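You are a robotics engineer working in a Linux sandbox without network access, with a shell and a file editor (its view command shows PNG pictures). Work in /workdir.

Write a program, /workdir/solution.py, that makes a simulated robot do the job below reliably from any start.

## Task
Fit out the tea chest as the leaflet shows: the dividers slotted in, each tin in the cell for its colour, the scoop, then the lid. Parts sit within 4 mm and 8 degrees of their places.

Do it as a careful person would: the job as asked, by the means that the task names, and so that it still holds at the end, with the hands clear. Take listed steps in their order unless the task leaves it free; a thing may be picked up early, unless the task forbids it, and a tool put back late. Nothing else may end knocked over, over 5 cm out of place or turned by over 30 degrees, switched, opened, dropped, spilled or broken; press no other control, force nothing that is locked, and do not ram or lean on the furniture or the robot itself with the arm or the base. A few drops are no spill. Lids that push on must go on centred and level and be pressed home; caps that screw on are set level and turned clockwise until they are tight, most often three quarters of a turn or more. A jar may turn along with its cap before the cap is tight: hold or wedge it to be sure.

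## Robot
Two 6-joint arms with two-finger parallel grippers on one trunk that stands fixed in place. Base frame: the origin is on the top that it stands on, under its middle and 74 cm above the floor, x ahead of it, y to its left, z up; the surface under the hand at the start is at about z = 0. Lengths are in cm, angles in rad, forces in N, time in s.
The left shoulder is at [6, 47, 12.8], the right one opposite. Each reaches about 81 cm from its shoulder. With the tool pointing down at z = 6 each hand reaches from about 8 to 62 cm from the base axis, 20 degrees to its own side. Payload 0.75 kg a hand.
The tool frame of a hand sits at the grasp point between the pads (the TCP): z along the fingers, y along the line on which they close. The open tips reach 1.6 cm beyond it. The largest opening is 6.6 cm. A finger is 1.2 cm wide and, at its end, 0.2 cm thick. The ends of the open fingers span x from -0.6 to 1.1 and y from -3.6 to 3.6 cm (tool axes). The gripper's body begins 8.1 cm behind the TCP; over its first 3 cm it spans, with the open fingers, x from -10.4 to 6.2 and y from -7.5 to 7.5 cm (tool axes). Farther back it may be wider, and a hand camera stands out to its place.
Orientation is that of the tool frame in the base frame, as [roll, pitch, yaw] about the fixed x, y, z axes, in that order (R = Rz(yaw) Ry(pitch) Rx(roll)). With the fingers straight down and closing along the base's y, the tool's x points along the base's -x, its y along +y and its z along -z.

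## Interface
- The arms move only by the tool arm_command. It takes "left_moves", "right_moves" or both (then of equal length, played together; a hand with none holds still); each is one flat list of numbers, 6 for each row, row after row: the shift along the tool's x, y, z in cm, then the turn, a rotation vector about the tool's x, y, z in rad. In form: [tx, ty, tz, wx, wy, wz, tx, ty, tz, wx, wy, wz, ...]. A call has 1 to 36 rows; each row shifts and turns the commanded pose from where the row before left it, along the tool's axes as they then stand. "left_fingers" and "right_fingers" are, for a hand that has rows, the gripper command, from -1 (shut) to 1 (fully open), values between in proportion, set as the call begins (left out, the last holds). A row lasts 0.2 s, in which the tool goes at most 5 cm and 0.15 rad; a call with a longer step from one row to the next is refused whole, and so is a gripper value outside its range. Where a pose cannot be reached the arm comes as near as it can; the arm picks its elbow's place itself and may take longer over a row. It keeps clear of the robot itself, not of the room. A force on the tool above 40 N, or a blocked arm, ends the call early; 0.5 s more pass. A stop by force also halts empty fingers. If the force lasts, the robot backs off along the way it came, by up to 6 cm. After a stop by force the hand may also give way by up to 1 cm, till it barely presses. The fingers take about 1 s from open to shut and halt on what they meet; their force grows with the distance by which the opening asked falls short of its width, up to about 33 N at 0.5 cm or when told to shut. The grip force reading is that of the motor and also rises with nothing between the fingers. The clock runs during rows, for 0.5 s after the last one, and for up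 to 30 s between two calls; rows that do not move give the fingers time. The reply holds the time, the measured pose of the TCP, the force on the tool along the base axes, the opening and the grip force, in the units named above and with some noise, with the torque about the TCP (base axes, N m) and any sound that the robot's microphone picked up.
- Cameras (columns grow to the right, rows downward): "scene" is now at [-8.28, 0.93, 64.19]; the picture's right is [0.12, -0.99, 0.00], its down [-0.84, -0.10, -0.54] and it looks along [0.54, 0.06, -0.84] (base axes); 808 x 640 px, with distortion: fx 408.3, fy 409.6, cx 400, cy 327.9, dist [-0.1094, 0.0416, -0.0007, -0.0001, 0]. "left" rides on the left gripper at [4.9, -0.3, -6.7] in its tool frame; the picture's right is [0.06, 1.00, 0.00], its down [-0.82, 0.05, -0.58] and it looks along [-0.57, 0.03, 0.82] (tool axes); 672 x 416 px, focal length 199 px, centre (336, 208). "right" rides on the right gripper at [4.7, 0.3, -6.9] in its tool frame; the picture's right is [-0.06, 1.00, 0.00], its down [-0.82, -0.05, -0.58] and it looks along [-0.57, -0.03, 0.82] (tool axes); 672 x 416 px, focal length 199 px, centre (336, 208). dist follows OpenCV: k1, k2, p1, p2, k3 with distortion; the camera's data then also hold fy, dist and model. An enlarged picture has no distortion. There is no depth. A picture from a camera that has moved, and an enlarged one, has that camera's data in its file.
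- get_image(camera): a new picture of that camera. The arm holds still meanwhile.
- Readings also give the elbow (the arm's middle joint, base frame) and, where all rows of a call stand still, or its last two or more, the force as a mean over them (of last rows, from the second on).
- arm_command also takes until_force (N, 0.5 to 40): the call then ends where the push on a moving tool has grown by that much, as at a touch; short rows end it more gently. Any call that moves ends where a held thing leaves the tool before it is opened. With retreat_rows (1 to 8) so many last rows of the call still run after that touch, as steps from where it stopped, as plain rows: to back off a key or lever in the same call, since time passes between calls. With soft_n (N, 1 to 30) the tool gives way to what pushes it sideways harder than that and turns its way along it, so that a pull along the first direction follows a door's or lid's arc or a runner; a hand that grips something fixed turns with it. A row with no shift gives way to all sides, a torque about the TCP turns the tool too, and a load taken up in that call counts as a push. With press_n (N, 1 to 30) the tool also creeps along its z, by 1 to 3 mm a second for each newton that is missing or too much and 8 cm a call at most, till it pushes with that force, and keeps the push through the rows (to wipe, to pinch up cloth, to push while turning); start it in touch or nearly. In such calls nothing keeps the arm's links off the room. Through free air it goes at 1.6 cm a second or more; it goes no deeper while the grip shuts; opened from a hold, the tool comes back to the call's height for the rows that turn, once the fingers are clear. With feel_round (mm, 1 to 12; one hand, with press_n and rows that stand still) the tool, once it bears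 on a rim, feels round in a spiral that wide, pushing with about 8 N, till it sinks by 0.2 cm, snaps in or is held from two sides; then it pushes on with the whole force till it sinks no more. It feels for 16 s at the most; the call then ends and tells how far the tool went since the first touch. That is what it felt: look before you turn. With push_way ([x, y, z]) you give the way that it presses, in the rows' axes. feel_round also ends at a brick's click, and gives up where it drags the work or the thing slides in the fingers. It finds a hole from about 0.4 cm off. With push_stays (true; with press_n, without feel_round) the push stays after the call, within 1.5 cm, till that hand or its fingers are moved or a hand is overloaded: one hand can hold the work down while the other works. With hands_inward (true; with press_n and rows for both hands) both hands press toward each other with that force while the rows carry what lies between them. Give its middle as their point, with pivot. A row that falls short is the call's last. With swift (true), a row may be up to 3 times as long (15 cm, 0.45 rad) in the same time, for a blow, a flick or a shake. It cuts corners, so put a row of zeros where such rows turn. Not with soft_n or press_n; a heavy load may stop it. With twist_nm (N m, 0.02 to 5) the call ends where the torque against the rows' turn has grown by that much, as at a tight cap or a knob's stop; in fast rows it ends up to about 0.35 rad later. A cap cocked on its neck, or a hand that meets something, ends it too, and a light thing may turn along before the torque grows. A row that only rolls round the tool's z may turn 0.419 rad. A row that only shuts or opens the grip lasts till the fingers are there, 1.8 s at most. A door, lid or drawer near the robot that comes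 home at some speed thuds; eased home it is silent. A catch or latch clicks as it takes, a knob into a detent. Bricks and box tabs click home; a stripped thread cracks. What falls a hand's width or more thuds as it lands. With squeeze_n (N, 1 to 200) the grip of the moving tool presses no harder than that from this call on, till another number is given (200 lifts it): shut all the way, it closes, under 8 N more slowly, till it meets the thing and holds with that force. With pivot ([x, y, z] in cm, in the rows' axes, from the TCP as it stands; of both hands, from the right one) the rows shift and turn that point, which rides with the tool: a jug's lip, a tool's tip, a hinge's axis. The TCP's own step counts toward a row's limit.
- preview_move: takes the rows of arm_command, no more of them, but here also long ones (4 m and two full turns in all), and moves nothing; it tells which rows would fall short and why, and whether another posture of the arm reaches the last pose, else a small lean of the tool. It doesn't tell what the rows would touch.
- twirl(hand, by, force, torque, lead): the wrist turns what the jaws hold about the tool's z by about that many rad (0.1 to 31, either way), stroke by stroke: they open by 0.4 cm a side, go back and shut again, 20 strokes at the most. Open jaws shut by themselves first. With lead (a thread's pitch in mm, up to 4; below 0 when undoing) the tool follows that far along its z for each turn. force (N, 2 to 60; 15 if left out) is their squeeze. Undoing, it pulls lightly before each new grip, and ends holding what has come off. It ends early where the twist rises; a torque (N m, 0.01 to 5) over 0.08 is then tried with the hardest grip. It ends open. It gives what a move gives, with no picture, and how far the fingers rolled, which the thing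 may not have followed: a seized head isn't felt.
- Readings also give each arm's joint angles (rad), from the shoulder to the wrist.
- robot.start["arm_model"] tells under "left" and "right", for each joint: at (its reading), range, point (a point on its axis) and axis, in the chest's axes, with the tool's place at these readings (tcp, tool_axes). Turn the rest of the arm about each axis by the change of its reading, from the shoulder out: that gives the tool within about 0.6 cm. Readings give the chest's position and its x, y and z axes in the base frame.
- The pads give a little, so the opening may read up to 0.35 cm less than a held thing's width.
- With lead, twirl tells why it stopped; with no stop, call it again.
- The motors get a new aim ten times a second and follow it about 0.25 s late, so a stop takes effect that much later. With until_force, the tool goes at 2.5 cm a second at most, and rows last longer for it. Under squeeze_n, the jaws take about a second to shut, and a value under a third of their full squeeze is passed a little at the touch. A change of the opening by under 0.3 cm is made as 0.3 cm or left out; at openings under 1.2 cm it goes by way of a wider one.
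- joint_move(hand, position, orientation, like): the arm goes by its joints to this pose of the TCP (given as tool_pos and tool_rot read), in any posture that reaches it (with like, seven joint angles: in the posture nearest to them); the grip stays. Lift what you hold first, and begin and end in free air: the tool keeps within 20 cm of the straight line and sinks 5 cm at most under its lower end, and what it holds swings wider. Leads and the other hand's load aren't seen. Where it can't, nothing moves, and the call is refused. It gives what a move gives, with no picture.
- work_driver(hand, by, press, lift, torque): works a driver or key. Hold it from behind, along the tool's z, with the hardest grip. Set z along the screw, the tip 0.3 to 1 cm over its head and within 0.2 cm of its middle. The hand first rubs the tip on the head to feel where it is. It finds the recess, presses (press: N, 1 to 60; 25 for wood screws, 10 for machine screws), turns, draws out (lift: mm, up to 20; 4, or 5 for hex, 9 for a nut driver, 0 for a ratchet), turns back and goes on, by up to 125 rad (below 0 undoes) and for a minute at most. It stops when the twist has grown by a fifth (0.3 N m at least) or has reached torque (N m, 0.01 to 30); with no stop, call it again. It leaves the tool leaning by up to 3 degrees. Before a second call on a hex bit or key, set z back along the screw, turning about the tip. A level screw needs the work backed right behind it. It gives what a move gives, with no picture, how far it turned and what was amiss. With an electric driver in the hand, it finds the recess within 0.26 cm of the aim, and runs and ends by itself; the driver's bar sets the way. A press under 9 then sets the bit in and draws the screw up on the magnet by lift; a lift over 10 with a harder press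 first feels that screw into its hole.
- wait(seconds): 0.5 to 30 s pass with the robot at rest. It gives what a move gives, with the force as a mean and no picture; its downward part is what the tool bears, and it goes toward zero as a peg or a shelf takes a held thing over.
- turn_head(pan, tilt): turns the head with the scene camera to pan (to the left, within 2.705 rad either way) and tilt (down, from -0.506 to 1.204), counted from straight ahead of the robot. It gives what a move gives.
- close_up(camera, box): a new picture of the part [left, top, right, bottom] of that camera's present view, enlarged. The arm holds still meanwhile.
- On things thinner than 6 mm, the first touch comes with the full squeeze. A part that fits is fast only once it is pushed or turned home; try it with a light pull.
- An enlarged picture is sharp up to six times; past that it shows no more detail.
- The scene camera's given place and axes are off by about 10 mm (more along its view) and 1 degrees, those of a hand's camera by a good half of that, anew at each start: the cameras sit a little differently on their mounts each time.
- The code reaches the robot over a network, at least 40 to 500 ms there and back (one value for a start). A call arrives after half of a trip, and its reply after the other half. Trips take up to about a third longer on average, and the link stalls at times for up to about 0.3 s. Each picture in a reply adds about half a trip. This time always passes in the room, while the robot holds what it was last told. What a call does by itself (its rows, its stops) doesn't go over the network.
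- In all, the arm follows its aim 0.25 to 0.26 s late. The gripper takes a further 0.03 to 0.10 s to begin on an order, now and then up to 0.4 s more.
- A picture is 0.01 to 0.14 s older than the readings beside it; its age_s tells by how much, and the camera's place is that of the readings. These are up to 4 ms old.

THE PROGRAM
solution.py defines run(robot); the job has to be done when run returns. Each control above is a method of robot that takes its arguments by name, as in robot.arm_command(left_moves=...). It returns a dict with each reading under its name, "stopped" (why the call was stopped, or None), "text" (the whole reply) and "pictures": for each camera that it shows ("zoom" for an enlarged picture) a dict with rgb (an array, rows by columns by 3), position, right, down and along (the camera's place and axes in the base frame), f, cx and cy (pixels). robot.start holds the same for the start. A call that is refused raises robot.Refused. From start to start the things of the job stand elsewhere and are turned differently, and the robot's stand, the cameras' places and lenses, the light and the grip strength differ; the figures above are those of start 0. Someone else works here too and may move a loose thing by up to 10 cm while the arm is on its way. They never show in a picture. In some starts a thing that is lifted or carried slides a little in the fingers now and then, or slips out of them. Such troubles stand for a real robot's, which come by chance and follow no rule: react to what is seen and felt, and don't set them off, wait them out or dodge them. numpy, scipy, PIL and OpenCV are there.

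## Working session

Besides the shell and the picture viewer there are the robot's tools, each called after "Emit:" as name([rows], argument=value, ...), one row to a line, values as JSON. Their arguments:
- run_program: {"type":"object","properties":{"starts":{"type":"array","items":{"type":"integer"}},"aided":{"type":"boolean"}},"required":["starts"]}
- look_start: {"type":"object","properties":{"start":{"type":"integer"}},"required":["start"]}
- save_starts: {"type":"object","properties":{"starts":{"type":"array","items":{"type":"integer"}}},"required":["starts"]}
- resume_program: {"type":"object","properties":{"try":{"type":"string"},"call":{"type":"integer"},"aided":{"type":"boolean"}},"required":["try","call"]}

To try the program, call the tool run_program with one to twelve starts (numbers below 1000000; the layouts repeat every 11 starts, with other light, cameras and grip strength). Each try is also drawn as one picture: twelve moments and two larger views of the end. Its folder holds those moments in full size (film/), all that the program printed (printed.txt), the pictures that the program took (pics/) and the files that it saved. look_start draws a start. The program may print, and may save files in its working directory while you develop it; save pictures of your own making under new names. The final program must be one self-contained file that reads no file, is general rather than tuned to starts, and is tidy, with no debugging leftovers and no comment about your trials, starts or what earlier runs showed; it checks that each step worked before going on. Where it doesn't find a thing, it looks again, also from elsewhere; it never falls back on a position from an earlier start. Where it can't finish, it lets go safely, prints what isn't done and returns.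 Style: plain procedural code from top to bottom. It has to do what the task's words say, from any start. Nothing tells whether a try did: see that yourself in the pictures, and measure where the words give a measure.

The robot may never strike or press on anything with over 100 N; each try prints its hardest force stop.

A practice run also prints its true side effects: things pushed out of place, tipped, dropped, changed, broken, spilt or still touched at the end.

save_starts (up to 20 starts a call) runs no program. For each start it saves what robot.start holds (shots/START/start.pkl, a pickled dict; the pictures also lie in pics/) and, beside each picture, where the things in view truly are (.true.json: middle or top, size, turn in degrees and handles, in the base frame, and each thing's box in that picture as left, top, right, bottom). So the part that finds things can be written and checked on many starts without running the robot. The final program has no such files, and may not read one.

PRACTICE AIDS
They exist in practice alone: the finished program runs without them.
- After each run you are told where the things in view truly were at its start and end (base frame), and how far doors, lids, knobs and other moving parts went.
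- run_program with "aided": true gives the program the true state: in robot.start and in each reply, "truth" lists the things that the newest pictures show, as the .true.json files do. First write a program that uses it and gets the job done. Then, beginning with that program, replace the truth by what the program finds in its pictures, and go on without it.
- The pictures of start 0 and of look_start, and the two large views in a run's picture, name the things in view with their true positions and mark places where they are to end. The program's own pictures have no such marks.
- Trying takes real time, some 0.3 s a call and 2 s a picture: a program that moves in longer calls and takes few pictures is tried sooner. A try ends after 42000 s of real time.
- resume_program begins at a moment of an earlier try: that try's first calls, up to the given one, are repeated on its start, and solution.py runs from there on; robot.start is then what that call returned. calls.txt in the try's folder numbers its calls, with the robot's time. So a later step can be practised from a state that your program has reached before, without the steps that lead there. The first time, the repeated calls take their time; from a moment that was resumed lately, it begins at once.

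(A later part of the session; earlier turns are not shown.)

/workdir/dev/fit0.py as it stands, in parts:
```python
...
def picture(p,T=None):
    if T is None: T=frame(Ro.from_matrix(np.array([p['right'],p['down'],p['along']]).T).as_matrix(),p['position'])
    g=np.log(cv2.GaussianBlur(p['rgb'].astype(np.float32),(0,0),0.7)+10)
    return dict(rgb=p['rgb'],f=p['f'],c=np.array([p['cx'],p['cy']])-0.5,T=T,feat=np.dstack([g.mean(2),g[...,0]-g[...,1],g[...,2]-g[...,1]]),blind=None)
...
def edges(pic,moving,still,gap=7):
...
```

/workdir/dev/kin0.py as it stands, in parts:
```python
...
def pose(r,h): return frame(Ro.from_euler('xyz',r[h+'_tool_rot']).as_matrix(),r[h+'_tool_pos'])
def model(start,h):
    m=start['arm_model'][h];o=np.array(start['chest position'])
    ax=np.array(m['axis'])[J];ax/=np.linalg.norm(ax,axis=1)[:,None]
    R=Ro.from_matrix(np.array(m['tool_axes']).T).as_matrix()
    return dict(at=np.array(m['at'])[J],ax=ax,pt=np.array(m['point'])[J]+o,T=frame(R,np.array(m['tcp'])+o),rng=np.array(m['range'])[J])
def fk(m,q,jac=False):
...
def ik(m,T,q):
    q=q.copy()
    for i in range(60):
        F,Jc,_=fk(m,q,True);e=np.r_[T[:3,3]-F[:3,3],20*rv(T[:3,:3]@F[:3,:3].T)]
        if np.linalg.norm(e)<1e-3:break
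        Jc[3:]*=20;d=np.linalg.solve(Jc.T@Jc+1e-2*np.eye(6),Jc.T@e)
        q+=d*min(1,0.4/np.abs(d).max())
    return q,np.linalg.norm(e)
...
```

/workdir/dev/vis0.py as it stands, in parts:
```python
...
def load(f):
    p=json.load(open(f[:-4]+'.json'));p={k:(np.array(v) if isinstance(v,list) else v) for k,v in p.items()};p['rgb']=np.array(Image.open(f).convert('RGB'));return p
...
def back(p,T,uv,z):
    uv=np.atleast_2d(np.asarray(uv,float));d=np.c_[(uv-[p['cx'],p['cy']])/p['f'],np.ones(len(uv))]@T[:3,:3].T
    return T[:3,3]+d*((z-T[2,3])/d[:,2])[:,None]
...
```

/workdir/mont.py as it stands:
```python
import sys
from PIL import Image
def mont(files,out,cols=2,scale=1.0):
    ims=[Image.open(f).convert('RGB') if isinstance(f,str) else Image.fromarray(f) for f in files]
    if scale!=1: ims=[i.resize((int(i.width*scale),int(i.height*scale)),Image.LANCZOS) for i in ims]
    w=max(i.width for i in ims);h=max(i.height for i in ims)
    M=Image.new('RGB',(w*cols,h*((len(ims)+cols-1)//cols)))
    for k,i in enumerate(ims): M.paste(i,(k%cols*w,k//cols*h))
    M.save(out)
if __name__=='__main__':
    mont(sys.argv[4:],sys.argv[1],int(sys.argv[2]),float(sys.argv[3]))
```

View /workdir/pics/a.png

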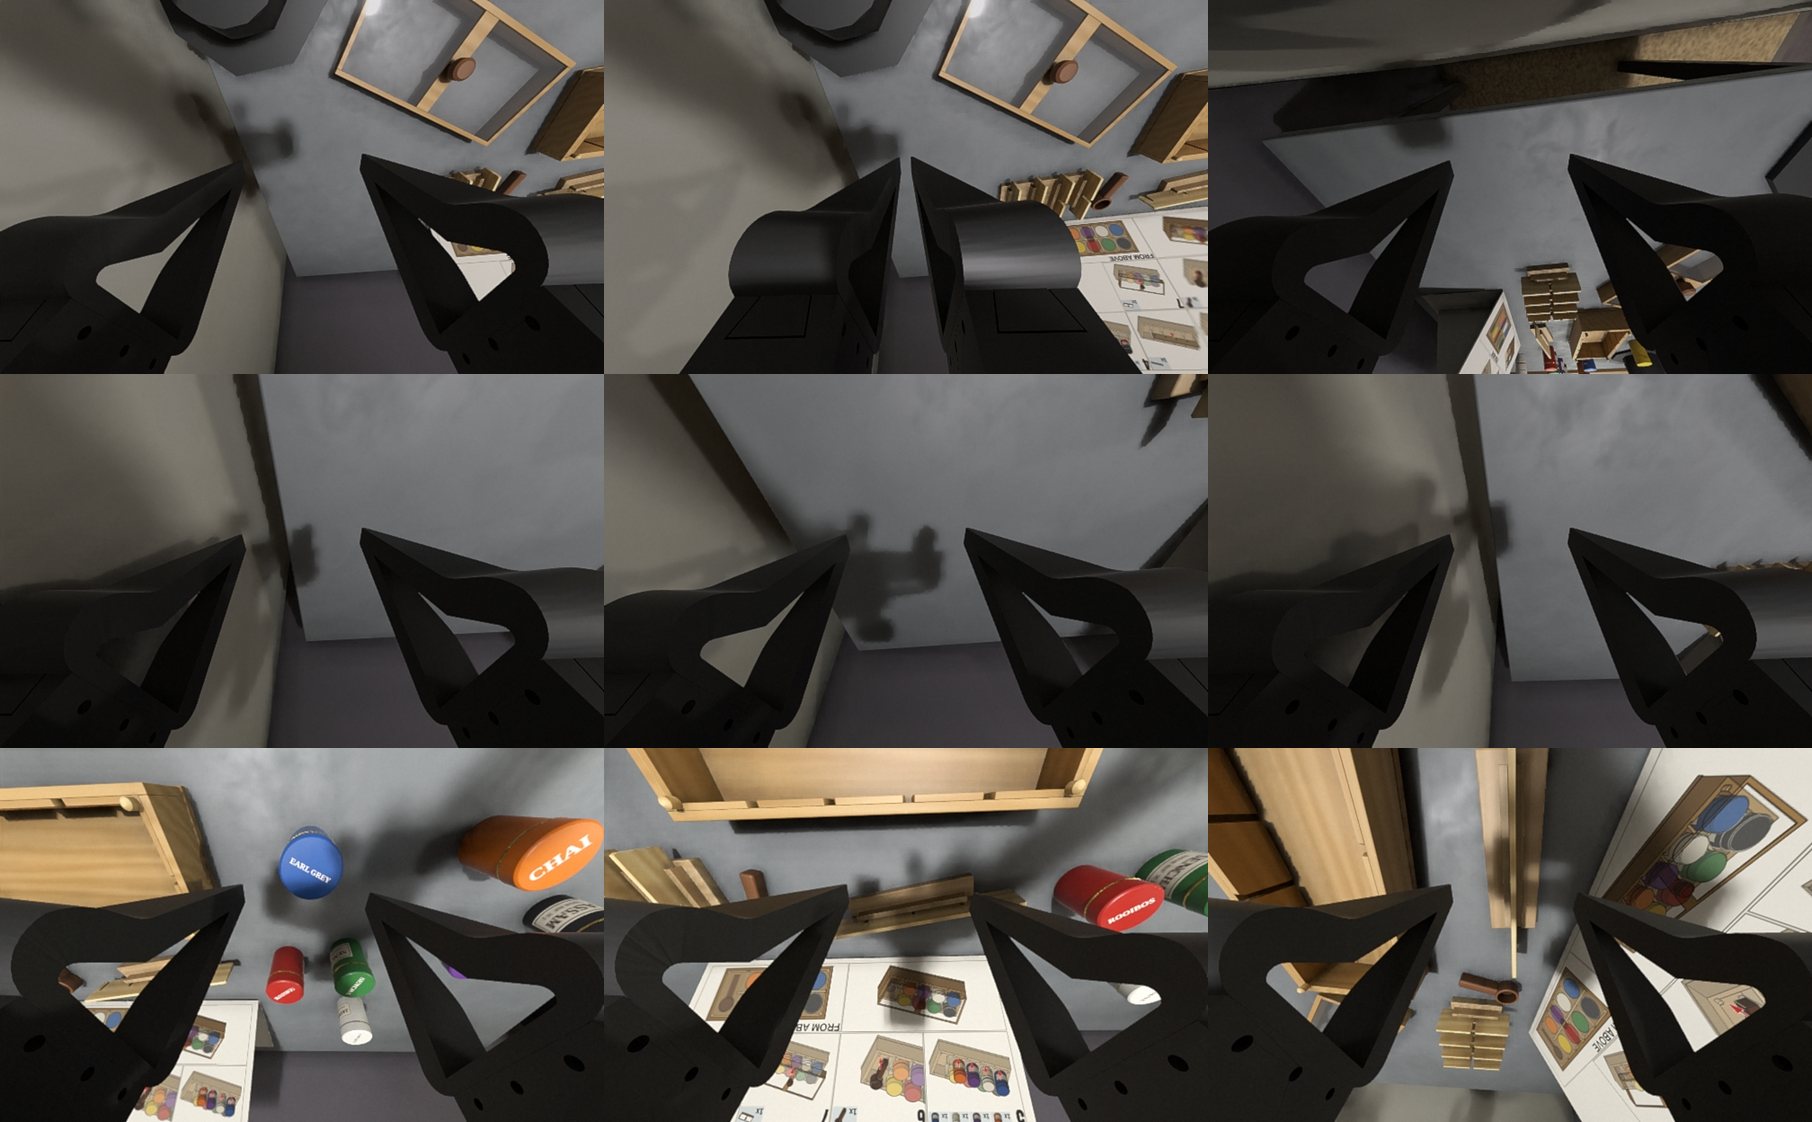

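```bash
cd /workdir && head -c 1500 runs/006_start0/calls.txt; echo; python3 - <<'E'
import sys,pickle; sys.path.insert(0,'/workdir'); sys.path.insert(0,'/workdir/dev')
import numpy as np
from mont import mont
from vis0 import *
S,log=pickle.load(open('/workdir/runs/006_start0/log.pkl','rb'))
for i in (0,6,20,22,24,26,28,30):
    r=log[i]['r'];print(i,r['right_tool_pos'],r['right_joint angles'],r['right_elbow'],r['stopped'])
p=log[0]['p'];print({k:v for k,v in p.items() if k!='rgb'},p['rgb'].shape)
T=pickle.load(open('dev/T003.pkl','rb'));print(T)
im=(np.clip((p['rgb']/255.)**0.6,0,1)*255).astype(np.uint8)
mont([im],'pics/a.png',1,1.6)
E
```

```text
1 2.6 s arm_command
2 5.2 s arm_command
3 5.4 s close_up
4 5.5 s close_up
5 5.7 s close_up
6 5.9 s close_up
7 6.1 s close_up
8 6.3 s close_up
9 7.5 s arm_command
10 8.7 s arm_command
11 10.3 s wait
12 10.4 s close_up
13 10.6 s close_up
14 12.1 s arm_command
15 13.7 s wait
16 13.8 s close_up
17 14.0 s close_up
18 15.5 s arm_command
19 17.1 s wait
20 17.2 s close_up
21 17.4 s close_up
22 18.9 s arm_command
23 20.5 s wait
24 20.6 s close_up
25 20.8 s close_up
26 22.3 s arm_command
27 23.9 s wait
28 24.0 s close_up
29 24.2 s close_up
30 25.5 s arm_command
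31 27.1 s wait
32 27.2 s close_up
33 27.4 s close_up
34 29.5 s arm_command
35 31.1 s wait
36 31.2 s close_up
37 31.4 s close_up
38 35.3 s arm_command
39 35.4 s close_up
40 35.6 s close_up
41 39.5 s arm_command
42 39.6 s close_up
43 39.8 s close_up
44 43.1 s arm_command
45 43.2 s close_up
46 43.4 s close_up
47 46.6 s arm_command
48 46.8 s close_up
49 46.9 s close_up
50 50.4 s arm_command
51 50.5 s close_up
52 50.7 s close_up
53 52.0 s arm_command
54 52.2 s close_up
55 52.3 s close_up
56 55.4 s arm_command
57 58.1 s arm_command
58 59.9 s arm_command
59 60.0 s close_up
60 60.2 s close_up
61 63.3 s arm_command
62 63.4 s close_up
63 63.6 s close_up
64 63.7 s close_up
65 63.9 s close_up
66 67.4 s arm_command
67 67.5 s close_up
68 67.7 s close_up

0 [20.27, -42.02, 23.62] [0.351, -0.684, 0.0, 2.129, -0.01, 1.712, 0.391] [-7.49, -51.89, 39.8] stopped in row 11 (right hand): the arm was blocked (upper arm on something outside); the commanded pose is now the measured one
6 [20.62, -41.74, 23.73] [0.354, -0.679, 0.0, 2.122, -0.007, 1.698, 0.468] [-7.3, -51.91, 39.92] None
20 [48.28, -53.79, 12.0] [-0.176, 0.288, 0.0, 1.55, 0.035, 1.321, -1.702] [19.98, -49.5, 39.9] None
22 [51.66, -52.71, 9.8] [-0.129, 0.403, 0.0, 1.449, 0.012, 1.293, -0.086] [23.09, -49.18, 38.11] None
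24 [51.76, -42.43, 8.74] [0.099, 0.412, 0.0, 1.471, 0.0, 1.26, -1.0] [23.39, -45.31, 37.9] None
26 [52.37, -42.37, 8.52] [0.099, 0.442, 0.0, 1.431, 0.0, 1.283, 0.208] [24.1, -45.22, 37.41] None
28 [29.01, -52.46, 11.71] [-0.258, -0.332, 0.0, 2.293, 0.031, 1.178, -0.274] [1.99, -45.91, 43.11] None
30 [28.39, -52.04, 12.04] [-0.297, -0.391, 0.0, 2.334, 0.096, 1.157, -0.461] [0.3, -45.3, 42.81] stopped in row 4 (right hand): the force on the tool passed its limit at 46 N (the readings are from after the stop); the commanded pose is now the measured one
{'position': array([-8.29,  0.92, 64.19]), 'right': array([ 0.1187, -0.9929,  0.    ]), 'down': array([-0.8364, -0.1   , -0.539 ]), 'along': array([ 0.5352,  0.064 , -0.8423]), 'f': 379.6, 'cx': 399.6, 'cy': 326.4, 'age_s': 0.034} (641, 808, 3)
[[ 1.12065592e-01 -8.32467420e-01  5.42622612e-01 -9.96998969e+00]
 [-9.93665169e-01 -9.85039845e-02  5.40971143e-02  8.08910769e-01]
 [ 8.41640415e-03 -5.45247614e-01 -8.38232786e-01  6.48301433e+01]
 [ 0.00000000e+00  0.00000000e+00  0.00000000e+00  1.00000000e+00]]
```

View /workdir/pics/a.png

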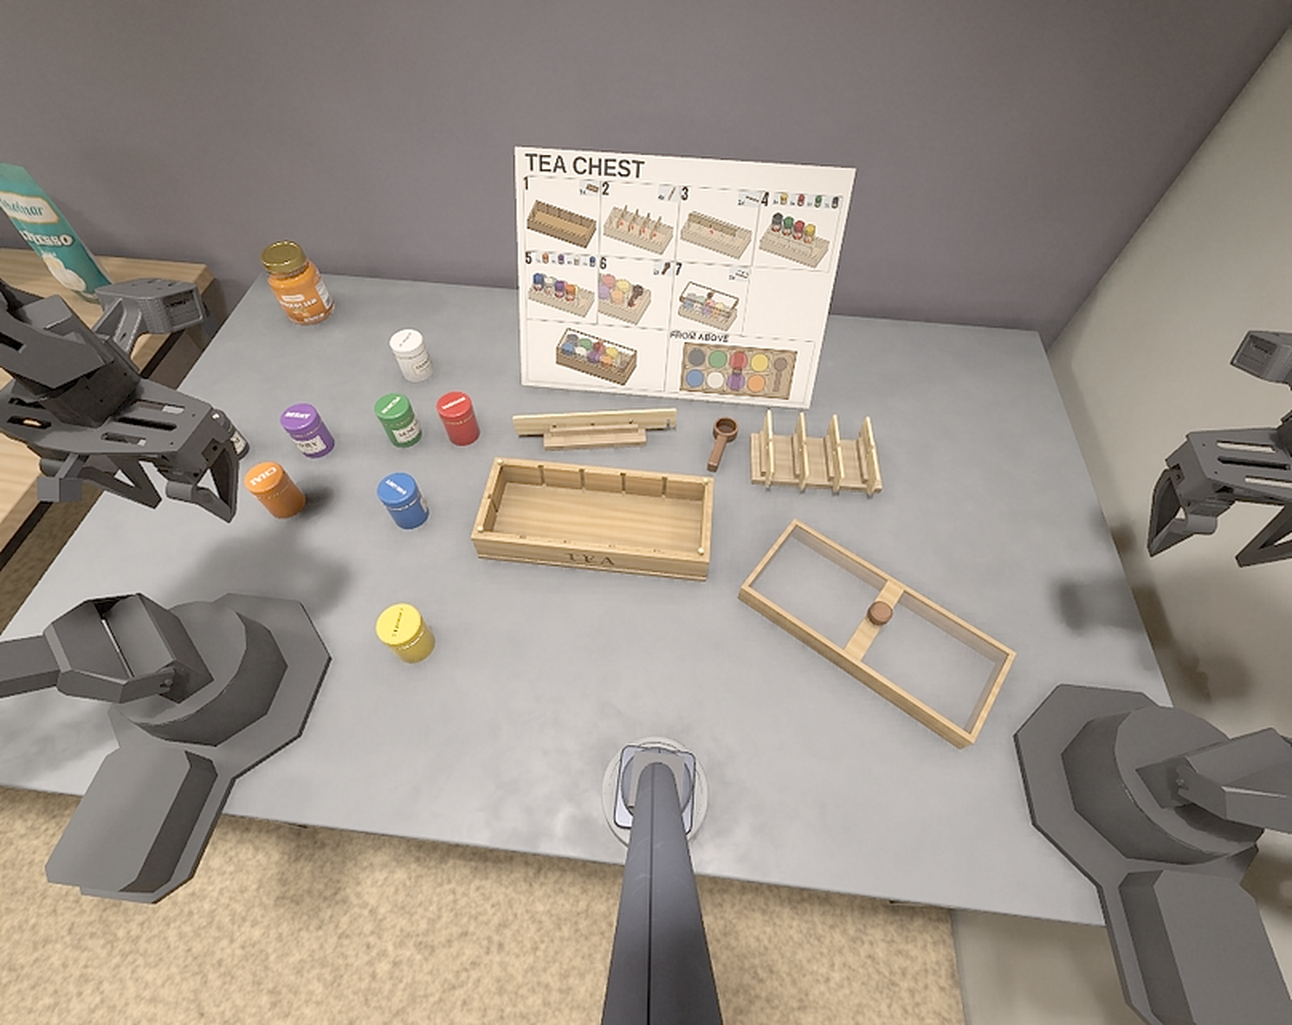

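```bash
cd /workdir && python3 - <<'E'
import sys,pickle; sys.path.insert(0,'/workdir'); sys.path.insert(0,'/workdir/dev')
import numpy as np
from vis0 import *
np.set_printoptions(precision=1,suppress=True)
S,log=pickle.load(open('/workdir/runs/006_start0/log.pkl','rb'))
p=log[0]['p'];T=pickle.load(open('dev/T003.pkl','rb'))
print('floor line',back(p,T,np.array([[951,912],[965,1020]])/1.6,-74))
print('table edge',back(p,T,np.array([[1040,333],[1168,705],[1100,922],[250,272]])/1.6,0))
print('leaflet foot',back(p,T,np.array([[522,386],[810,408]])/1.6,0))
for z in (24,26,28,30): print('leaflet top',z,back(p,T,np.array([[515,147],[856,168]])/1.6,z))
print('base',back(p,T,np.array([[1015,735],[1057,686],[1142,692],[1032,822],[330,657],[300,601],[232,594],[297,737]])/1.6,0.8))
print('pole',back(p,T,np.array([[603,793],[706,800],[655,739]])/1.6,0.3))
print('jar',back(p,T,np.array([[310,312]])/1.6,0),[back(p,T,np.array([[284,254]])/1.6,z) for z in (9,11,13)])
E
```

```text
floor line [[ -2.2 -60.1 -74. ]
 [-18.6 -59.8 -74. ]]
table edge [[ 75.7 -55.    0. ]
 [ 15.4 -54.    0. ]
 [ -5.6 -40.8   0. ]
 [ 75.3  77.4   0. ]]
leaflet foot [[ 54.   25.    0. ]
 [ 54.6 -17.5   0. ]]
leaflet top 24 [[ 73.9  26.7  24. ]
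 [ 74.4 -18.4  24. ]]
leaflet top 26 [[ 69.8  25.4  26. ]
 [ 70.2 -17.4  26. ]]
leaflet top 28 [[ 65.7  24.1  28. ]
 [ 66.1 -16.5  28. ]]
leaflet top 30 [[ 61.6  22.9  30. ]
 [ 62.  -15.5  30. ]]
base [[ 10.1 -36.4   0.8]
 [ 15.9 -42.1   0.8]
 [ 16.2 -51.    0.8]
 [  1.9 -36.2   0.8]
 [ 10.   36.6   0.8]
 [ 16.1  42.6   0.8]
 [ 16.   50.8   0.8]
 [  1.5  36.6   0.8]]
pole [[-0.1  5.   0.3]
 [ 0.4 -5.1  0.3]
 [ 5.6  0.4  0.3]]
jar [[66.4 63.   0. ]] [array([[68.3, 63.7,  9. ]]), array([[65.5, 61.5, 11. ]]), array([[62.7, 59.2, 13. ]])]
```

```bash
cd /workdir
python3 - <<'E'
import sys,pickle; sys.path.insert(0,'dev')
from kin0 import *
np.set_printoptions(precision=2,suppress=True,linewidth=170)
for s in (2,6,9):
    S,log=pickle.load(open(f'runs/005_start{s}/log.pkl','rb'))
    for h in('left','right'):
        m=model(S,h);D=[];prev=None
        for e in log:
            if e['h']!=h: continue
            M=pose(e['r'],h);q,_=ik(m,M,np.array(e['r'][h+'_joint angles'])[J]);qc,_=ik(m,e['C'],q)
            T,Jc,P=fk(m,q,True);r=lambda p:np.hypot(*(p-P[1])[:2])
            if prev is not None: D.append((qc-q,q-prev,[0,r(P[4]),r(P[4])-r(P[2]),0,r(T[:3,3])-r(P[4]),0]))
            prev=q
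        L,dq,X=[np.array(v) for v in zip(*D)];out=[]
        for j in range(6):
            ok=np.abs(dq[:,j])>0.03
            A=np.c_[np.sign(dq[ok,j]),X[ok,j]] if X[:,j].any() else np.sign(dq[ok,j])[:,None]
            c=np.linalg.lstsq(A,L[ok,j]*1e3,rcond=None)[0];out.append('%s sd%.1f'%(c,(A@c-L[ok,j]*1e3).std()))
        print(s,h[0],len(D),' '.join(out))
E
python3 - <<'E'
import sys,pickle; sys.path.insert(0,'/workdir'); sys.path.insert(0,'/workdir/dev')
import numpy as np
from mont import mont
RES=pickle.load(open('/workdir/dev/res005.pkl','rb'));ims=[]
for s,(S,log) in RES.items():
    for h in('left','right'):
        L=[e for e in log if e['h']==h and 'p' in e][:7]
        m=np.mean([e['p']['rgb'] for e in L],0);ims.append((np.clip(m/200,0,1)**0.6*255).astype(np.uint8))
mont(ims,'/workdir/pics/a.png',3,0.9)
E
```

```text
2 l 17 [3.46] sd3.7 [ 8.13 -0.06] sd5.2 [ 5.9  -0.01] sd5.0 [1.86] sd5.5 [-0.46 -1.01] sd4.0 [7.64] sd5.8
2 r 17 [3.7] sd5.2 [9.25 0.04] sd5.9 [ 6.91 -0.28] sd10.8 [1.16] sd3.4 [3.37 1.89] sd6.2 [5.99] sd5.8
6 l 17 [2.35] sd3.4 [ 7.57 -0.15] sd8.2 [ 7.11 -0.05] sd8.2 [2.32] sd6.7 [ 2.61 -0.82] sd3.5 [7.34] sd6.8
6 r 17 [2.1] sd3.8 [10.14  0.07] sd7.4 [ 9.82 -0.34] sd10.5 [1.09] sd2.8 [5.54 1.44] sd5.6 [4.56] sd5.0
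9 l 17 [5.1] sd2.7 [ 8.41 -0.1 ] sd7.0 [ 6.05 -0.05] sd6.6 [1.49] sd6.0 [ 2.56 -0.82] sd4.0 [7.75] sd4.5
9 r 17 [3.91] sd2.5 [ 9.79 -0.1 ] sd6.4 [ 6.72 -0.05] sd9.8 [1.42] sd3.3 [3.26 0.59] sd5.4 [6.87] sd3.5
```

View /workdir/pics/a.png

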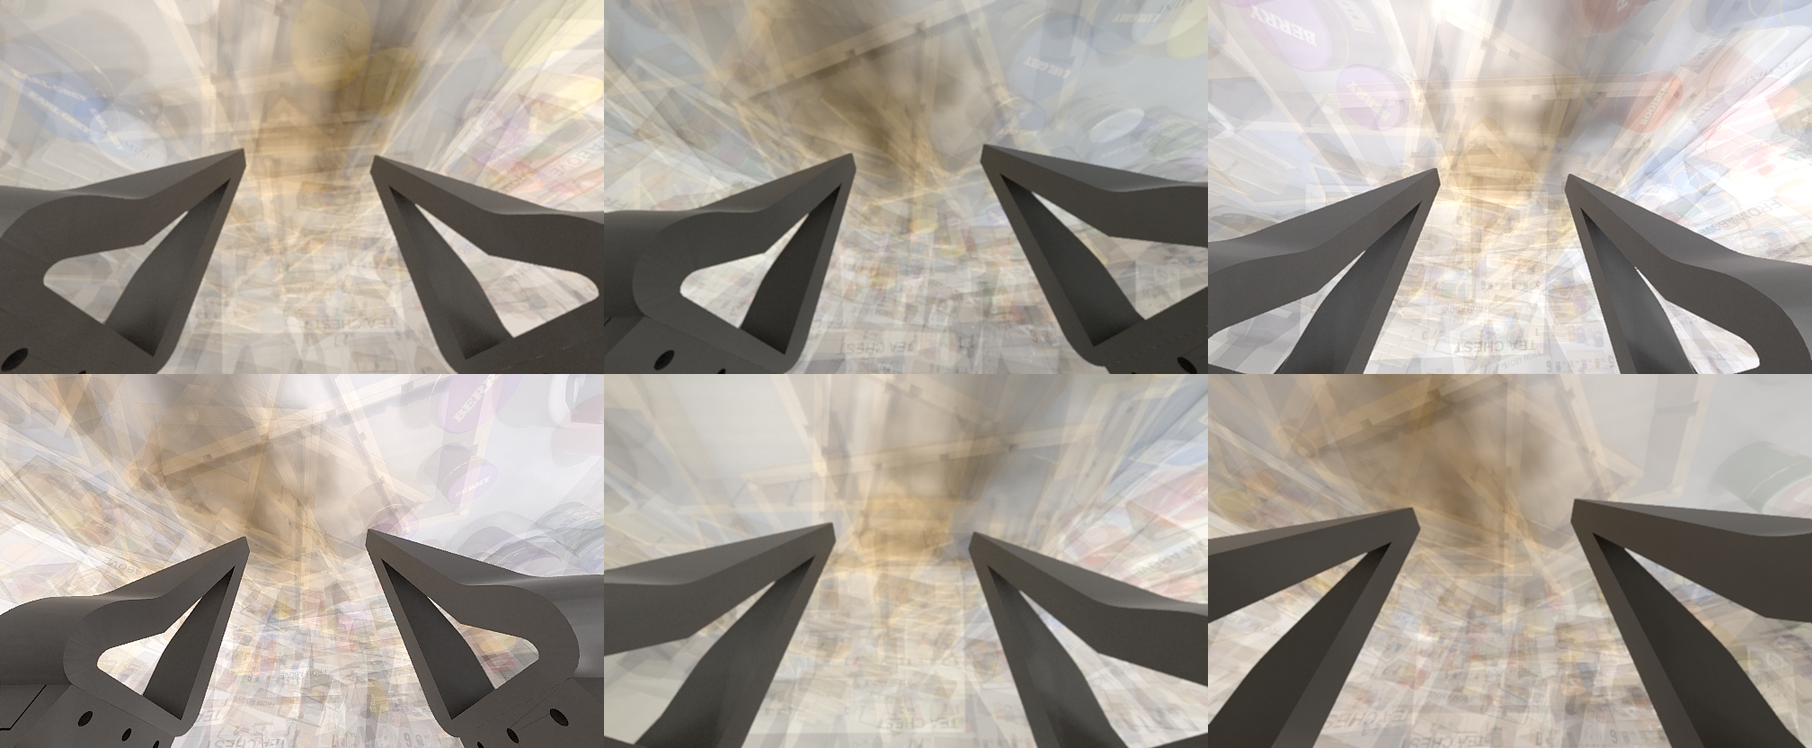

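```bash
mkdir -p /workdir/src && cd /workdir && cat > build.py <<'E'
import sys,glob,re
final='final' in sys.argv
text='\n\n'.join(open(f).read().strip('\n')+'\n' for f in sorted(glob.glob('src/[0-9]*.py')))
if final: text=''.join(l for l in text.splitlines(True) if '#DBG' not in l)
else: text=text.replace('#DBGHEAD',open('src/dbg.py').read())
open('solution.py','w').write(text)
print(len(text.splitlines()),'lines')
E
cat > src/1_base.py <<'E'
"""Fits out the tea chest: dividers, tins, scoop and lid.

The scene camera finds the parts. Each arm is calibrated against the chest, and every grasp and
insertion is steered by fitting the edges of simple solid models to the pictures.
Lengths are in cm, angles in rad, and poses are 4 x 4 matrices in the base frame.
"""
from types import SimpleNamespace

import cv2
import numpy as np
from scipy.optimize import least_squares
from scipy.spatial.transform import Rotation
#DBGHEAD


class Trouble(Exception):
    """A step did not work out."""


# ---------------------------------------------------------------- geometry

def rot(turn):
    return cv2.Rodrigues(np.array(turn, float))[0]


def turn_of(matrix):
    return cv2.Rodrigues(np.ascontiguousarray(matrix[:3, :3]))[0].ravel()


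def frame(axes, origin):
    pose = np.eye(4)
    pose[:3, :3], pose[:3, 3] = axes, origin
    return pose


def at(x=0.0, y=0.0, z=0.0, yaw=0.0):
    return frame(rot([0, 0, yaw]), [x, y, z])


def inv(pose):
    return frame(pose[:3, :3].T, -pose[:3, :3].T @ pose[:3, 3])


def apply(pose, points):
    return np.asarray(points, float) @ pose[:3, :3].T + pose[:3, 3]


def twist(change):
    """The pose for a shift (first three numbers) and a turn (last three)."""
    return frame(rot(change[3:]), change[:3])


def change_of(pose):
    return np.r_[pose[:3, 3], turn_of(pose)]


def norm(vectors):
    return np.linalg.norm(vectors, axis=-1)


def unit(vectors):
    return vectors / np.maximum(norm(vectors)[..., None], 1e-9)


def grid(*axes):
    return np.stack(np.meshgrid(*axes, indexing="ij"), -1).reshape(-1, len(axes)).astype(float)


def downward(x, y, z, yaw=0.0, lean=0.0):
    """A tool pose with the fingers down, leaning away from the camera's side by lean."""
    return frame(rot([0, 0, yaw]) @ rot([0, np.pi - lean, 0]), [x, y, z])


# ---------------------------------------------------------------- the parts

# Colours are brightness, red less green and blue less green, as logarithms, against the table's.
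COLOURS = {
    "table": (0, 0, 0), "wood": (0.1, 0.25, -0.48), "brown": (-0.6, 0.42, -0.27),
    "black": (-0.9, 0, 0), "green": (-0.3, -0.45, -0.43), "red": (-0.44, 0.92, -0.09),
    "yellow": (0.06, 0.16, -1.07), "blue": (-0.17, -0.32, 0.42), "white": (0.5, 0, 0),
    "purple": (-0.15, 0.3, 0.46), "orange": (-0.1, 0.6, -0.68),
}
# Places in the chest, as on the leaflet: x to its back, y to its left, z up from its underside.
FLOOR, RIM = 0.8, 4.8
GROOVES = (7.8, 2.6, -2.6, -7.8)
CELLS = {
    "yellow": (2.6, -5.2), "red": (2.6, 0), "green": (2.6, 5.2), "black": (2.6, 10.42),
    "orange": (-2.6, -5.2), "purple": (-2.6, 0), "white": (-2.6, 5.2), "blue": (-2.6, 10.42),
}
LONG_SEAT, SCOOP_SEAT = 2.2, -10.42
STAND_SLOTS = (6.6, 2.2, -2.2, -6.6)


def box(x, y, z):
    return "box", np.sort([x, y, z]).T.astype(float)


def cylinder(x, y, radius, z):
    return "cylinder", box((x - radius, x + radius), (y - radius, y + radius), z)[1]


def chest_solids():
    solids = [box((-6.1, 6.1), (-13.9, 13.9), (0, 0.7)), box((-5.42, 5.42), (-13.22, 13.22), (0, FLOOR)),
              box((-5.02, 5.02), (-13.22, -12.82), (FLOOR, RIM))]
    for side in (1, -1):
        solids += [box((-6, 6), (side * 13.22, side * 13.8), (0.7, RIM)),
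                   box((side * 5.42, side * 6), (-13.22, 13.22), (0.7, RIM))]
        solids += [cylinder(side * 5.0, end * 12.78, 0.35, (RIM, 5.75)) for end in (1, -1)]
        for half, z in ((0.25, (FLOOR, RIM - 0.2)), (0.375, (RIM - 0.2, RIM))):
            spans = zip([13.22] + [y - half for y in GROOVES], [y + half for y in GROOVES] + [-13.22])
            solids += [box((side * 5.02, side * 5.42), span, z) for span in spans]
            solids.append(box((side * half, side * 5.02), (12.82, 13.22), z))
    return solids


def solids_of(kind):
    """Each part's origin is under its middle; a divider's or the scoop's length is along x."""
    if kind == "chest":
        return chest_solids()
    if kind == "stand":
        rails = [box((-3.5, 3.5), (y + side * 0.25, y + side * 0.85), (1.2, 2.4))
                 for y in STAND_SLOTS for side in (1, -1)]
        return [box((-4, 4), (-8.5, 8.5), (0, 1.2))] + rails
    if kind == "rest":
        rails = [box((-6, 6), (side * 0.25, side * 0.85), (1.2, 2.4)) for side in (1, -1)]
        return [box((-7, 7), (-2.5, 2.5), (0, 1.2))] + rails
    if kind == "short":
        ears = [box((side * 0.25, side * 5.35), (-0.2, 0.2), (1.7, 3.4)) for side in (1, -1)]
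        return [box((-5.35, 5.35), (-0.2, 0.2), (0, 1.7))] + ears
    if kind == "long":
        notches = [y - LONG_SEAT for y in GROOVES]
        spans = zip([10.95] + [x - 0.24 for x in notches], [x + 0.24 for x in notches] + [-10.95])
        return [box((-10.95, 10.95), (-0.2, 0.2), (1.75, 3.4))] + [box(x, (-0.2, 0.2), (0, 1.75)) for x in spans]
    if kind == "tin":
        return [cylinder(0, 0, 2.2, (0, 4.7)), cylinder(0, 0, 2.24, (4.7, 6.15))]
    if kind == "scoop":
        return [cylinder(2.65, 0, 1.7, (0, 2.0)), box((-4.35, 1.1), (-0.65, 0.65), (0, 1.6))]
    walls = [box((side * 5.4, side * 6), (-13.8, 13.8), (0, 2.85)) for side in (1, -1)]
    ends = [box((-5.4, 5.4), (side * 13.2, side * 13.8), (0, 2.85)) for side in (1, -1)]
    knob = [cylinder(0, 0, 0.6, (2.85, 3.7)), cylinder(0, 0, 1.18, (3.7, 5.2))]
    return walls + ends + [box((-5.4, 5.4), (-1, 1), (2.45, 2.85))] + knob


def new_part(name, kind, colour="wood", solids=None):
    """base is what the part stands in; seat is its place in the chest once it is there."""
    solids = solids or solids_of(kind)
    corners = np.vstack([bounds for _, bounds in solids])
    return SimpleNamespace(name=name, kind=kind, colour=colour, solids=solids, pose=None, base=None, seat=None,
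                           bounds=np.array([corners.min(0), corners.max(0)]))


def posed(part, pose):
    return SimpleNamespace(**{**vars(part), "pose": pose})


def distance(part, points):
    """Signed distance of each point from the part's surface."""
    local = apply(inv(part.pose), points)
    nearest = np.full(len(local), 1e3)
    for shape, (low, high) in part.solids:
        offset, half = np.abs(local - (low + high) / 2), (high - low) / 2
        if shape == "cylinder":
            offset, half = np.c_[norm(offset[:, :2]), offset[:, 2]], half[1:]
        beyond = offset - half
        nearest = np.minimum(nearest, norm(np.maximum(beyond, 0)) + np.minimum(beyond.max(1), 0))
    return nearest


def corners_of(part, pose):
    return apply(pose, grid(*part.bounds.T))


def finger_points(gap, side, heights):
    """Corners of a wedge-shaped finger's cross-sections at these heights over its tip (tool frame)."""
    return np.array([[front * (0.475 + 0.29 * d), side * (gap / 2 + out), 1.6 - d]
                     for d in heights for front in (1, -1) for out in (0.061 * d, 0.15 + 0.254 * d)])


def finger_hulls(gap):
    """Convex pieces that together cover both fingers (tool frame)."""
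    hulls = []
    for side in (1, -1):
        knuckle = grid((-2.4, 2.6), side * (gap / 2 + np.array([0.5, 3.4])), (-4.9, -8.5))
        hulls += [finger_points(gap, side, (0, 6.5)), np.vstack([finger_points(gap, side, (4.2,)), knuckle])]
    return hulls
E
cat > src/2_vision.py <<'E'
# ---------------------------------------------------------------- pictures and edge fitting

def new_picture(shot):
    """blind marks what the robot itself hides."""
    axes = Rotation.from_matrix(np.array([shot["right"], shot["down"], shot["along"]]).T).as_matrix()
    logs = np.log(cv2.GaussianBlur(shot["rgb"].astype(np.float32), (0, 0), 0.7) + 10)
    tones = np.dstack([logs.mean(2), logs[..., 0] - logs[..., 1], logs[..., 2] - logs[..., 1]])
    return SimpleNamespace(pose=frame(axes, shot["position"]), focal=shot["f"], tones=tones,
                           rgb=shot["rgb"],  #DBG
                           centre=np.array([shot["cx"], shot["cy"]]) - 0.5, size=np.array(logs.shape[1::-1]),
                           blind=np.zeros(logs.shape[:2], np.uint8))


def project(picture, points):
    local = apply(inv(picture.pose), points)
    return local[..., :2] / np.maximum(local[..., 2:], 0.05) * picture.focal + picture.centre


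def rays_of(picture, pixels):
    return unit(np.c_[(pixels - picture.centre) / picture.focal, np.ones(len(pixels))] @ picture.pose[:3, :3].T)


def sample(image, pixels, outside=None):
    border = dict(borderMode=cv2.BORDER_REPLICATE) if outside is None else dict(borderValue=outside)
    return cv2.remap(image, np.clip(pixels, -9, 9000).astype(np.float32), None, cv2.INTER_LINEAR, **border)


def paint(picture, mask, points, margin):
    """Marks in mask the picture of the points' convex hull, widened by margin pixels."""
    depth = apply(inv(picture.pose), points)[:, 2] - 0.3
    cuts = [points[i] + (points[j] - points[i]) * depth[i] / (depth[i] - depth[j])
            for i in np.flatnonzero(depth > 0) for j in np.flatnonzero(depth <= 0)]
    if (depth > 0).any():
        pixels = project(picture, np.vstack([points[depth > 0], *cuts]))
        hull = cv2.convexHull(np.rint(pixels).astype(np.int32))
        cv2.fillConvexPoly(mask, hull, 1)
        cv2.polylines(mask, [hull], True, 1, 2 * int(margin) + 1)


def cast(parts, eye, rays):
    """For each ray: depth, surface normal and index of the part it meets first (-1: the table)."""
    depth = np.where(rays[:, 2] < -1e-6, -eye[2] / np.minimum(rays[:, 2], -1e-6), 1e3)
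    normal, owner = np.tile([0.0, 0, 1], (len(rays), 1)), np.full(len(rays), -1)
    for index, part in enumerate(parts):
        origin, ways = apply(inv(part.pose), eye), rays @ part.pose[:3, :3]
        ways[np.abs(ways) < 1e-9] = 1e-9
        spans = (part.bounds[:, None] - origin) / ways
        passing = np.flatnonzero(spans.min(0).max(1) < spans.max(0).min(1))
        ways = ways[passing]
        for shape, bounds in part.solids if len(passing) else ():
            spans = (bounds[:, None] - origin) / ways
            near, far = spans.min(0), spans.max(0)
            if shape == "cylinder":
                offset, radius = origin[:2] - bounds.mean(0)[:2], (bounds[1, 0] - bounds[0, 0]) / 2
                a, b = (ways[:, :2] ** 2).sum(1), ways[:, :2] @ offset
                square = b * b - a * (offset @ offset - radius ** 2)
                root = np.sqrt(np.maximum(square, 0))
                near[:, 0], far[:, 0] = np.where(square > 0, (-b - root) / a, 1e6), (root - b) / a
                near[:, 1], far[:, 1] = -1e6, 1e6
            entry = near.max(1)
            hit = np.flatnonzero((entry < far.min(1)) & (entry > 0) & (entry < depth[passing]))
            face = near[hit].argmax(1)
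            normals = -np.eye(3)[face] * np.sign(ways[hit])
            if shape == "cylinder":
                normals[face == 0, :2] = unit(offset + ways[hit, :2] * entry[hit, None])[face == 0]
            depth[passing[hit]], owner[passing[hit]] = entry[hit], index
            normal[passing[hit]] = normals @ part.pose[:3, :3].T
    return depth, normal, owner


def outline(part, eye, spacing):
    """Points and directions along all the part's edges, spacing rad apart as seen from eye."""
    eye = apply(inv(part.pose), eye)
    points, ways, lines = [], [], []
    for shape, (low, high) in part.solids:
        if shape == "box":
            for axis in np.flatnonzero(high - low > 0.3):
                starts = grid(*[(low[i],) if i == axis else (low[i], high[i]) for i in range(3)])
                lines += [(start, np.eye(3)[axis] * (high - low)) for start in starts]
            continue
        middle, radius = (low + high) / 2, (high[0] - low[0]) / 2
        count = max(8, int(2 * np.pi * radius / (spacing * norm(middle - eye))))
        angles = np.arange(count) * 2 * np.pi / count
        for z in (low[2], high[2]):
            points.append([*middle[:2], z] + radius * np.c_[np.cos(angles), np.sin(angles), 0 * angles])
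            ways.append(np.c_[-np.sin(angles), np.cos(angles), 0 * angles])
        away = (eye - middle)[:2]
        for side in (1, -1) if norm(away) > radius else ():
            angle = np.arctan2(away[1], away[0]) + side * np.arccos(radius / norm(away))
            foot = [*middle[:2], low[2]] + radius * np.array([np.cos(angle), np.sin(angle), 0])
            lines.append((foot, np.eye(3)[2] * (high - low)))
    for start, span in lines:
        count = max(1, int(norm(span) / (spacing * max(norm(start + span / 2 - eye), 5))))
        points.append(start + np.outer((np.arange(count) + 0.5) / count, span))
        ways.append(np.tile(unit(span), (count, 1)))
    return apply(part.pose, np.vstack(points)), np.vstack(ways) @ part.pose[:3, :3].T


def visible_edges(picture, moving, still):
    """Where the picture should show edges of the moving parts, and with what step in colour."""
    eye, parts = picture.pose[:3, 3], moving + still
    points, ways = map(np.vstack, zip(*[outline(part, eye, 6 / picture.focal) for part in moving]))
    pixels = project(picture, points)
    keep = (apply(inv(picture.pose), points)[:, 2] > 1.5) & ((pixels > 3) & (pixels < picture.size - 4)).all(1)
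    keep[keep] = picture.blind[pixels[keep, 1].astype(int), pixels[keep, 0].astype(int)] == 0
    points, ways, pixels = points[keep], ways[keep], pixels[keep]
    along = unit(project(picture, points + 0.01 * ways) - pixels)
    across = np.c_[-along[:, 1], along[:, 0]]
    rays = rays_of(picture, np.vstack([pixels + step * across for step in (0.05, -0.05, 1.5, -1.5)]))
    depth, normal, owner = (np.stack(np.split(values, 4)) for values in cast(parts, eye, rays))
    keep = np.abs(depth[:2].min(0) - norm(points - eye)) < 0.06
    keep &= ((normal[0] * normal[1]).sum(1) < 0.8) | (owner[0] != owner[1]) | (np.abs(depth[0] - depth[1]) > 1)
    keep &= ((owner[:2] == owner[2:]) & ((normal[:2] * normal[2:]).sum(2) > 0.5)).all(0)
    colours = np.array([COLOURS[part.colour] for part in parts] + [COLOURS["table"]])
    step = colours[owner[0]] - colours[owner[1]]
    step[:, 0] += 0.4 * (normal[0, :, 2] - normal[1, :, 2])
    return SimpleNamespace(picture=picture, points=points[keep], pixels=pixels[keep], along=along[keep],
                           across=across[keep], step=step[keep])


def responses(edges, reach):
    """How much the picture looks like each edge, up to reach pixels to either side of it."""
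    pixels = edges.pixels[:, None] + edges.across[:, None] * np.arange(-reach - 1, reach + 2)[:, None]
    tones = sum(sample(edges.picture.tones, pixels + shift * edges.along[:, None]) for shift in (-2, 0, 2)) / 3
    slope, hue = tones[:, 2:] - tones[:, :-2], edges.step[:, None, 1:]
    colour = np.maximum((slope[..., 1:] * unit(hue)).sum(2), 0) / np.maximum(norm(hue), 0.2)
    light = np.abs(slope[..., 0]) * np.where(slope[..., 0] * edges.step[:, :1] < 0, 0.4, 1)
    strength = np.where(norm(hue) > 0.25, 2.5 * colour + 0.3 * light, 3 * light)
    return strength / (strength + 0.35) * (sample(edges.picture.blind, pixels[:, 1:-1], 1) == 0)


def search_shifts(slopes, response, spread, start, rng):
    """Random search, coarse to fine, for the change of pose that lays most edges on responses."""
    chosen = rng.permutation(len(slopes))[:300]
    slopes, response = slopes[chosen], response[chosen].astype(np.float32)
    reach, size = response.shape[1] // 2, len(start)
    cloud = np.vstack([np.zeros(size), rng.normal(size=(1500, size)) * spread])
    for blur in np.geomspace(max(reach / 8, 1), 0.8, 6):
        soft = cv2.GaussianBlur(cv2.dilate(response, np.ones((1, 2 * int(blur / 2) + 1))), (0, 1), blur)
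        soft -= soft.mean(1, keepdims=True)
        soft[:, [0, -1]] = 0
        shifts = np.clip(np.rint(cloud @ slopes.T).astype(int) + reach, 0, 2 * reach)
        score = soft[np.arange(len(soft)), shifts].mean(1) / (soft.max(1).mean() + 1e-6)
        best = cloud[np.argsort(0.004 * ((cloud + start) ** 2).sum(1) - score)[:40]]
        stiffness = slopes.T @ slopes / len(slopes) * size / (1.2 * blur) ** 2 + np.eye(size) * 4 / spread ** 2
        jitter = rng.normal(size=(800, size)) @ np.linalg.cholesky(np.linalg.inv(stiffness)).T
        cloud = np.vstack([best, best[(rng.random(800) ** 2 * 40).astype(int)] + jitter])
    return best[0]


def refine_shifts(slopes, response, start):
    """Least squares to the nearest peaks; gives the change and which edges found a peak."""
    left, middle, right = response[:, :-2], response[:, 1:-1], response[:, 2:]
    peaks = middle * ((middle >= left) & (middle > right) & (middle > 0.2))
    places = np.arange(middle.shape[1]) - middle.shape[1] // 2
    places = places + 0.5 * (left - right) / np.minimum(left - 2 * middle + right, -1e-6)
    change, rows = np.zeros(len(start)), np.arange(len(slopes))
    for width in (2.2, 1.5, 1.1, 1.1):
        misses = places - (slopes @ change)[:, None]
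        weights = peaks * np.exp(-0.5 * (misses / width) ** 2)
        nearest = weights.argmax(1)
        weight, miss = weights[rows, nearest], misses[rows, nearest]
        stiffness = slopes.T @ (slopes * weight[:, None]) / 4 + np.eye(len(start))
        change += np.linalg.solve(stiffness, slopes.T @ (weight * miss) / 4 - start - change)
    return change, (weight > 0.15) & (np.abs(miss) < 1.2)


def fit(pictures, moving, still, about, doubt, spreads=(1, 0.3, 0.1)):
    """Moves some parts together till their edges match the pictures.

    doubt holds the likely shifts and turns in the axes of the pose about. Gives the motion (base
    frame) and the share of the expected edges that were found.
    """
    basis = np.diag(doubt)[:, np.flatnonzero(doubt)]
    state, rng, found = np.zeros(basis.shape[1]), np.random.default_rng(0), []
    for spread in (*spreads, 0, 0, 0):
        motion = about @ twist(basis @ state) @ inv(about)
        moved = [posed(part, motion @ part.pose) for part in moving]
        views = [visible_edges(picture, moved, still) for picture in pictures]
        views = [edges for edges in views if len(edges.points)]
        if sum(len(edges.points) for edges in views) < 10:
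            return np.eye(4), 0.0
        nudges = [about @ twist(basis @ (state + 1e-3 * one)) @ inv(motion @ about) for one in np.eye(len(state))]
        slopes = np.vstack([np.stack([((project(e.picture, apply(nudge, e.points)) - e.pixels) * e.across).sum(1)
                                      for nudge in nudges], 1) for e in views]) * 1e3
        reach = int(np.clip(2.5 * spread * np.median(norm(slopes)), 4, 70))
        response = np.vstack([responses(edges, reach) for edges in views])
        if spread:
            state += search_shifts(slopes, response, spread, state, rng)
        else:
            change, found = refine_shifts(slopes, response, state)
            state += change
    dbg_fit(moving, views, found, basis @ state)  #DBG
    return about @ twist(basis @ state) @ inv(about), found.mean()


def fit_fingers(pictures, gap, guess):
    """The camera's pose in the fingers' own frame, from their dark outline in a mean picture."""
    image = np.mean([picture.tones[..., 0] for picture in pictures], 0).astype(np.float32)
    view = SimpleNamespace(**vars(pictures[0]))
    lines = []
    for side in (1, -1):
        tip, low, high = (finger_points(gap, side, (height,)) for height in (0, 3, 4))
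        lines += [(tip[1], low[1]), (tip[2], tip[0]), (high[2], tip[2])][::side]
    shares = np.linspace(0.1, 0.9, 12)[:, None]
    signs = np.repeat([-1, -1, -1, 1, 1, 1], len(shares))[:, None]
    ends = np.array([start + shares * (end - start) + 0.01 * k * (end - start) for k in (0, 1) for start, end in lines])
    doubt = np.array([0.8, 0.8, 0.8, 0.012, 0.012, 0.012])

    def contrast(state, soft, width):
        view.pose = guess @ twist(state * doubt)
        pixels, ahead = project(view, ends).reshape(2, -1, 2)
        outward = signs * unit(ahead - pixels) @ [[0, -1], [1, 0]]
        light, dark = sample(soft, np.stack([pixels + width * outward, pixels - width * outward]))
        return np.minimum(light - dark, 1).mean() - 0.002 * state @ state

    rng = np.random.default_rng(0)
    cloud = rng.normal(size=(1500, 6))
    for width in (8, 6, 4, 3, 2, 1.5, 1, 1, 1, 1):
        soft = cv2.GaussianBlur(image, (0, 0), width * 0.8)
        best = cloud[np.argsort([-contrast(state, soft, width) for state in cloud])[:25]]
        cloud = np.vstack([best, rng.multivariate_normal(best[:8].mean(0), 1.5 * np.cov(best.T), 500)])
    return guess @ twist(best[0] * doubt), contrast(best[0], image, 2.5)
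E
cat > src/dbg.py <<'E'
import pickle, time, os
np.set_printoptions(precision=2, suppress=True, linewidth=200)
DBG = SimpleNamespace(n=0, last=None, save=True, robot=None, t=0.0, keep=[])
def dbg(*a): print('%5.0f' % DBG.t, *a, flush=True)
def dbg_draw(views, found):
    out = []; k = 0
    for e in views:
        im = e.picture.rgb.copy(); b = e.picture.blind > 0
        im[b] = im[b] * 0.7 + np.array([0, 0, 45])
        for q, g in zip(e.pixels, found[k:]): cv2.circle(im, (int(q[0] * 16), int(q[1] * 16)), 15, (0, 255, 0) if g else (255, 0, 0), -1, cv2.LINE_AA, 4)
        k += len(e.pixels); out.append(im)
    h = max(i.shape[0] for i in out)
    return np.hstack([np.pad(i, ((0, h - i.shape[0]), (0, 0), (0, 0))) for i in out])
def dbg_fit(moving, views, found, change):
    DBG.n += 1; DBG.last = dbg_draw(views, found); name = moving[0].name.replace(' ', '_')
    if DBG.save:
        cv2.imwrite('f%03d_%s.jpg' % (DBG.n, name), DBG.last[..., ::-1], [1, 88])
        dbg('   fit', DBG.n, name, 'q %.2f n %d' % (np.mean(found), len(found)), change[:3], np.degrees(change[3:]))
E
python3 build.py && cat > dev/t1.py <<'E'
import sys; sys.path.insert(0,'.'); sys.path.insert(0,'dev')
from solution import *
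from mont import mont
import kin0
DBG.save=False
RES=pickle.load(open('dev/res005.pkl','rb'));ims=[]
for s,(S,log) in RES.items():
    for h in('left','right'):
        L=[e for e in log if e['h']==h and 'p' in e][:7];P=[new_picture(e['p']) for e in L]
        nominal=inv(kin0.pose(L[0]['r'],h))@P[0].pose;t=time.time()
        eye,c=fit_fingers(P,6.6,nominal)
        print(s,h,'f',P[0].focal,'nom',nominal[:3,3],'eye',eye[:3,3],np.degrees(turn_of(eye@inv(nominal))),'%.2f'%c,'%.1fs'%(time.time()-t))
        p=P[0];p.pose=eye
        for hull in finger_hulls(6.6): paint(p,p.blind,hull,0)
        m=np.mean([e['p']['rgb'] for e in L],0);im=(np.clip(m/200,0,1)**0.6*255).astype(np.uint8)
        cv2.drawContours(im,cv2.findContours(p.blind,cv2.RETR_LIST,cv2.CHAIN_APPROX_NONE)[0],-1,(255,0,0),1);ims.append(im)
mont(ims,'pics/a.png',3,0.95)
E
python3 dev/t1.py; python3 dev/an4.py | head -7
```

```text
428 lines
2 left f 199.3 nom [ 4.81 -0.29 -6.91] eye [ 6.23 -0.84 -7.42] [ 0.32 -0.04 -0.1 ] 0.13 0.3s
2 right f 199.3 nom [ 4.64  0.23 -6.74] eye [ 6.27 -0.23 -6.67] [0.01 0.19 0.23] 0.11 0.3s
6 left f 199.3 nom [ 4.79 -0.3  -6.93] eye [ 3.4  -0.06 -7.1 ] [ 0.26 -0.41 -0.28] 0.10 0.3s
6 right f 199.3 nom [ 4.65  0.25 -6.79] eye [ 6.6   0.05 -6.72] [-0.26  0.1   0.07] 0.14 0.3s
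9 left f 199.3 nom [ 4.77 -0.27 -6.89] eye [ 6.37 -0.61 -6.52] [ 0.25  0.16 -0.38] 0.10 0.3s
9 right f 199.3 nom [ 4.62  0.25 -6.75] eye [ 4.81  0.82 -6.41] [-0.23 -0.1   0.1 ] 0.09 0.3s
mode 0
2 l dq [ 1.65  1.03 -0.3  -4.11 -0.69 -1.79] cam [-0.3  -0.33 -0.02] [-0.23  0.59  0.09] rms [0.07 0.08 0.08 0.25 0.29 0.12]
2 r dq [ 0.49  0.39 -0.16 -1.32 -0.22  0.16] cam [-0.16 -0.52 -0.22] [-0.11 -0.21  0.01] rms [0.08 0.05 0.08 0.18 0.32 0.07]
6 l dq [-0.59  0.92 -0.95 -0.74  2.75  1.92] cam [0.56 0.33 0.65] [ 0.16  0.06 -0.1 ] rms [0.05 0.08 0.06 0.23 0.16 0.09]
6 r dq [-1.7   0.28  0.03  2.88  1.84 -2.84] cam [ 0.5  -0.21 -0.6 ] [ 0.79 -0.29 -0.11] rms [0.07 0.11 0.04 0.3  0.2  0.06]
9 l dq [-0.59  0.05 -0.2   1.16  0.71 -3.44] cam [-0.41  0.16  0.73] [0.16 0.38 0.12] rms [0.04 0.05 0.06 0.23 0.15 0.09]
9 r dq [-0.31  0.49 -0.03  0.05  0.69 -1.4 ] cam [-1.63  0.59  0.82] [-0.5  -0.   -0.06] rms [0.05 0.07 0.08 0.25 0.31 0.05]
```

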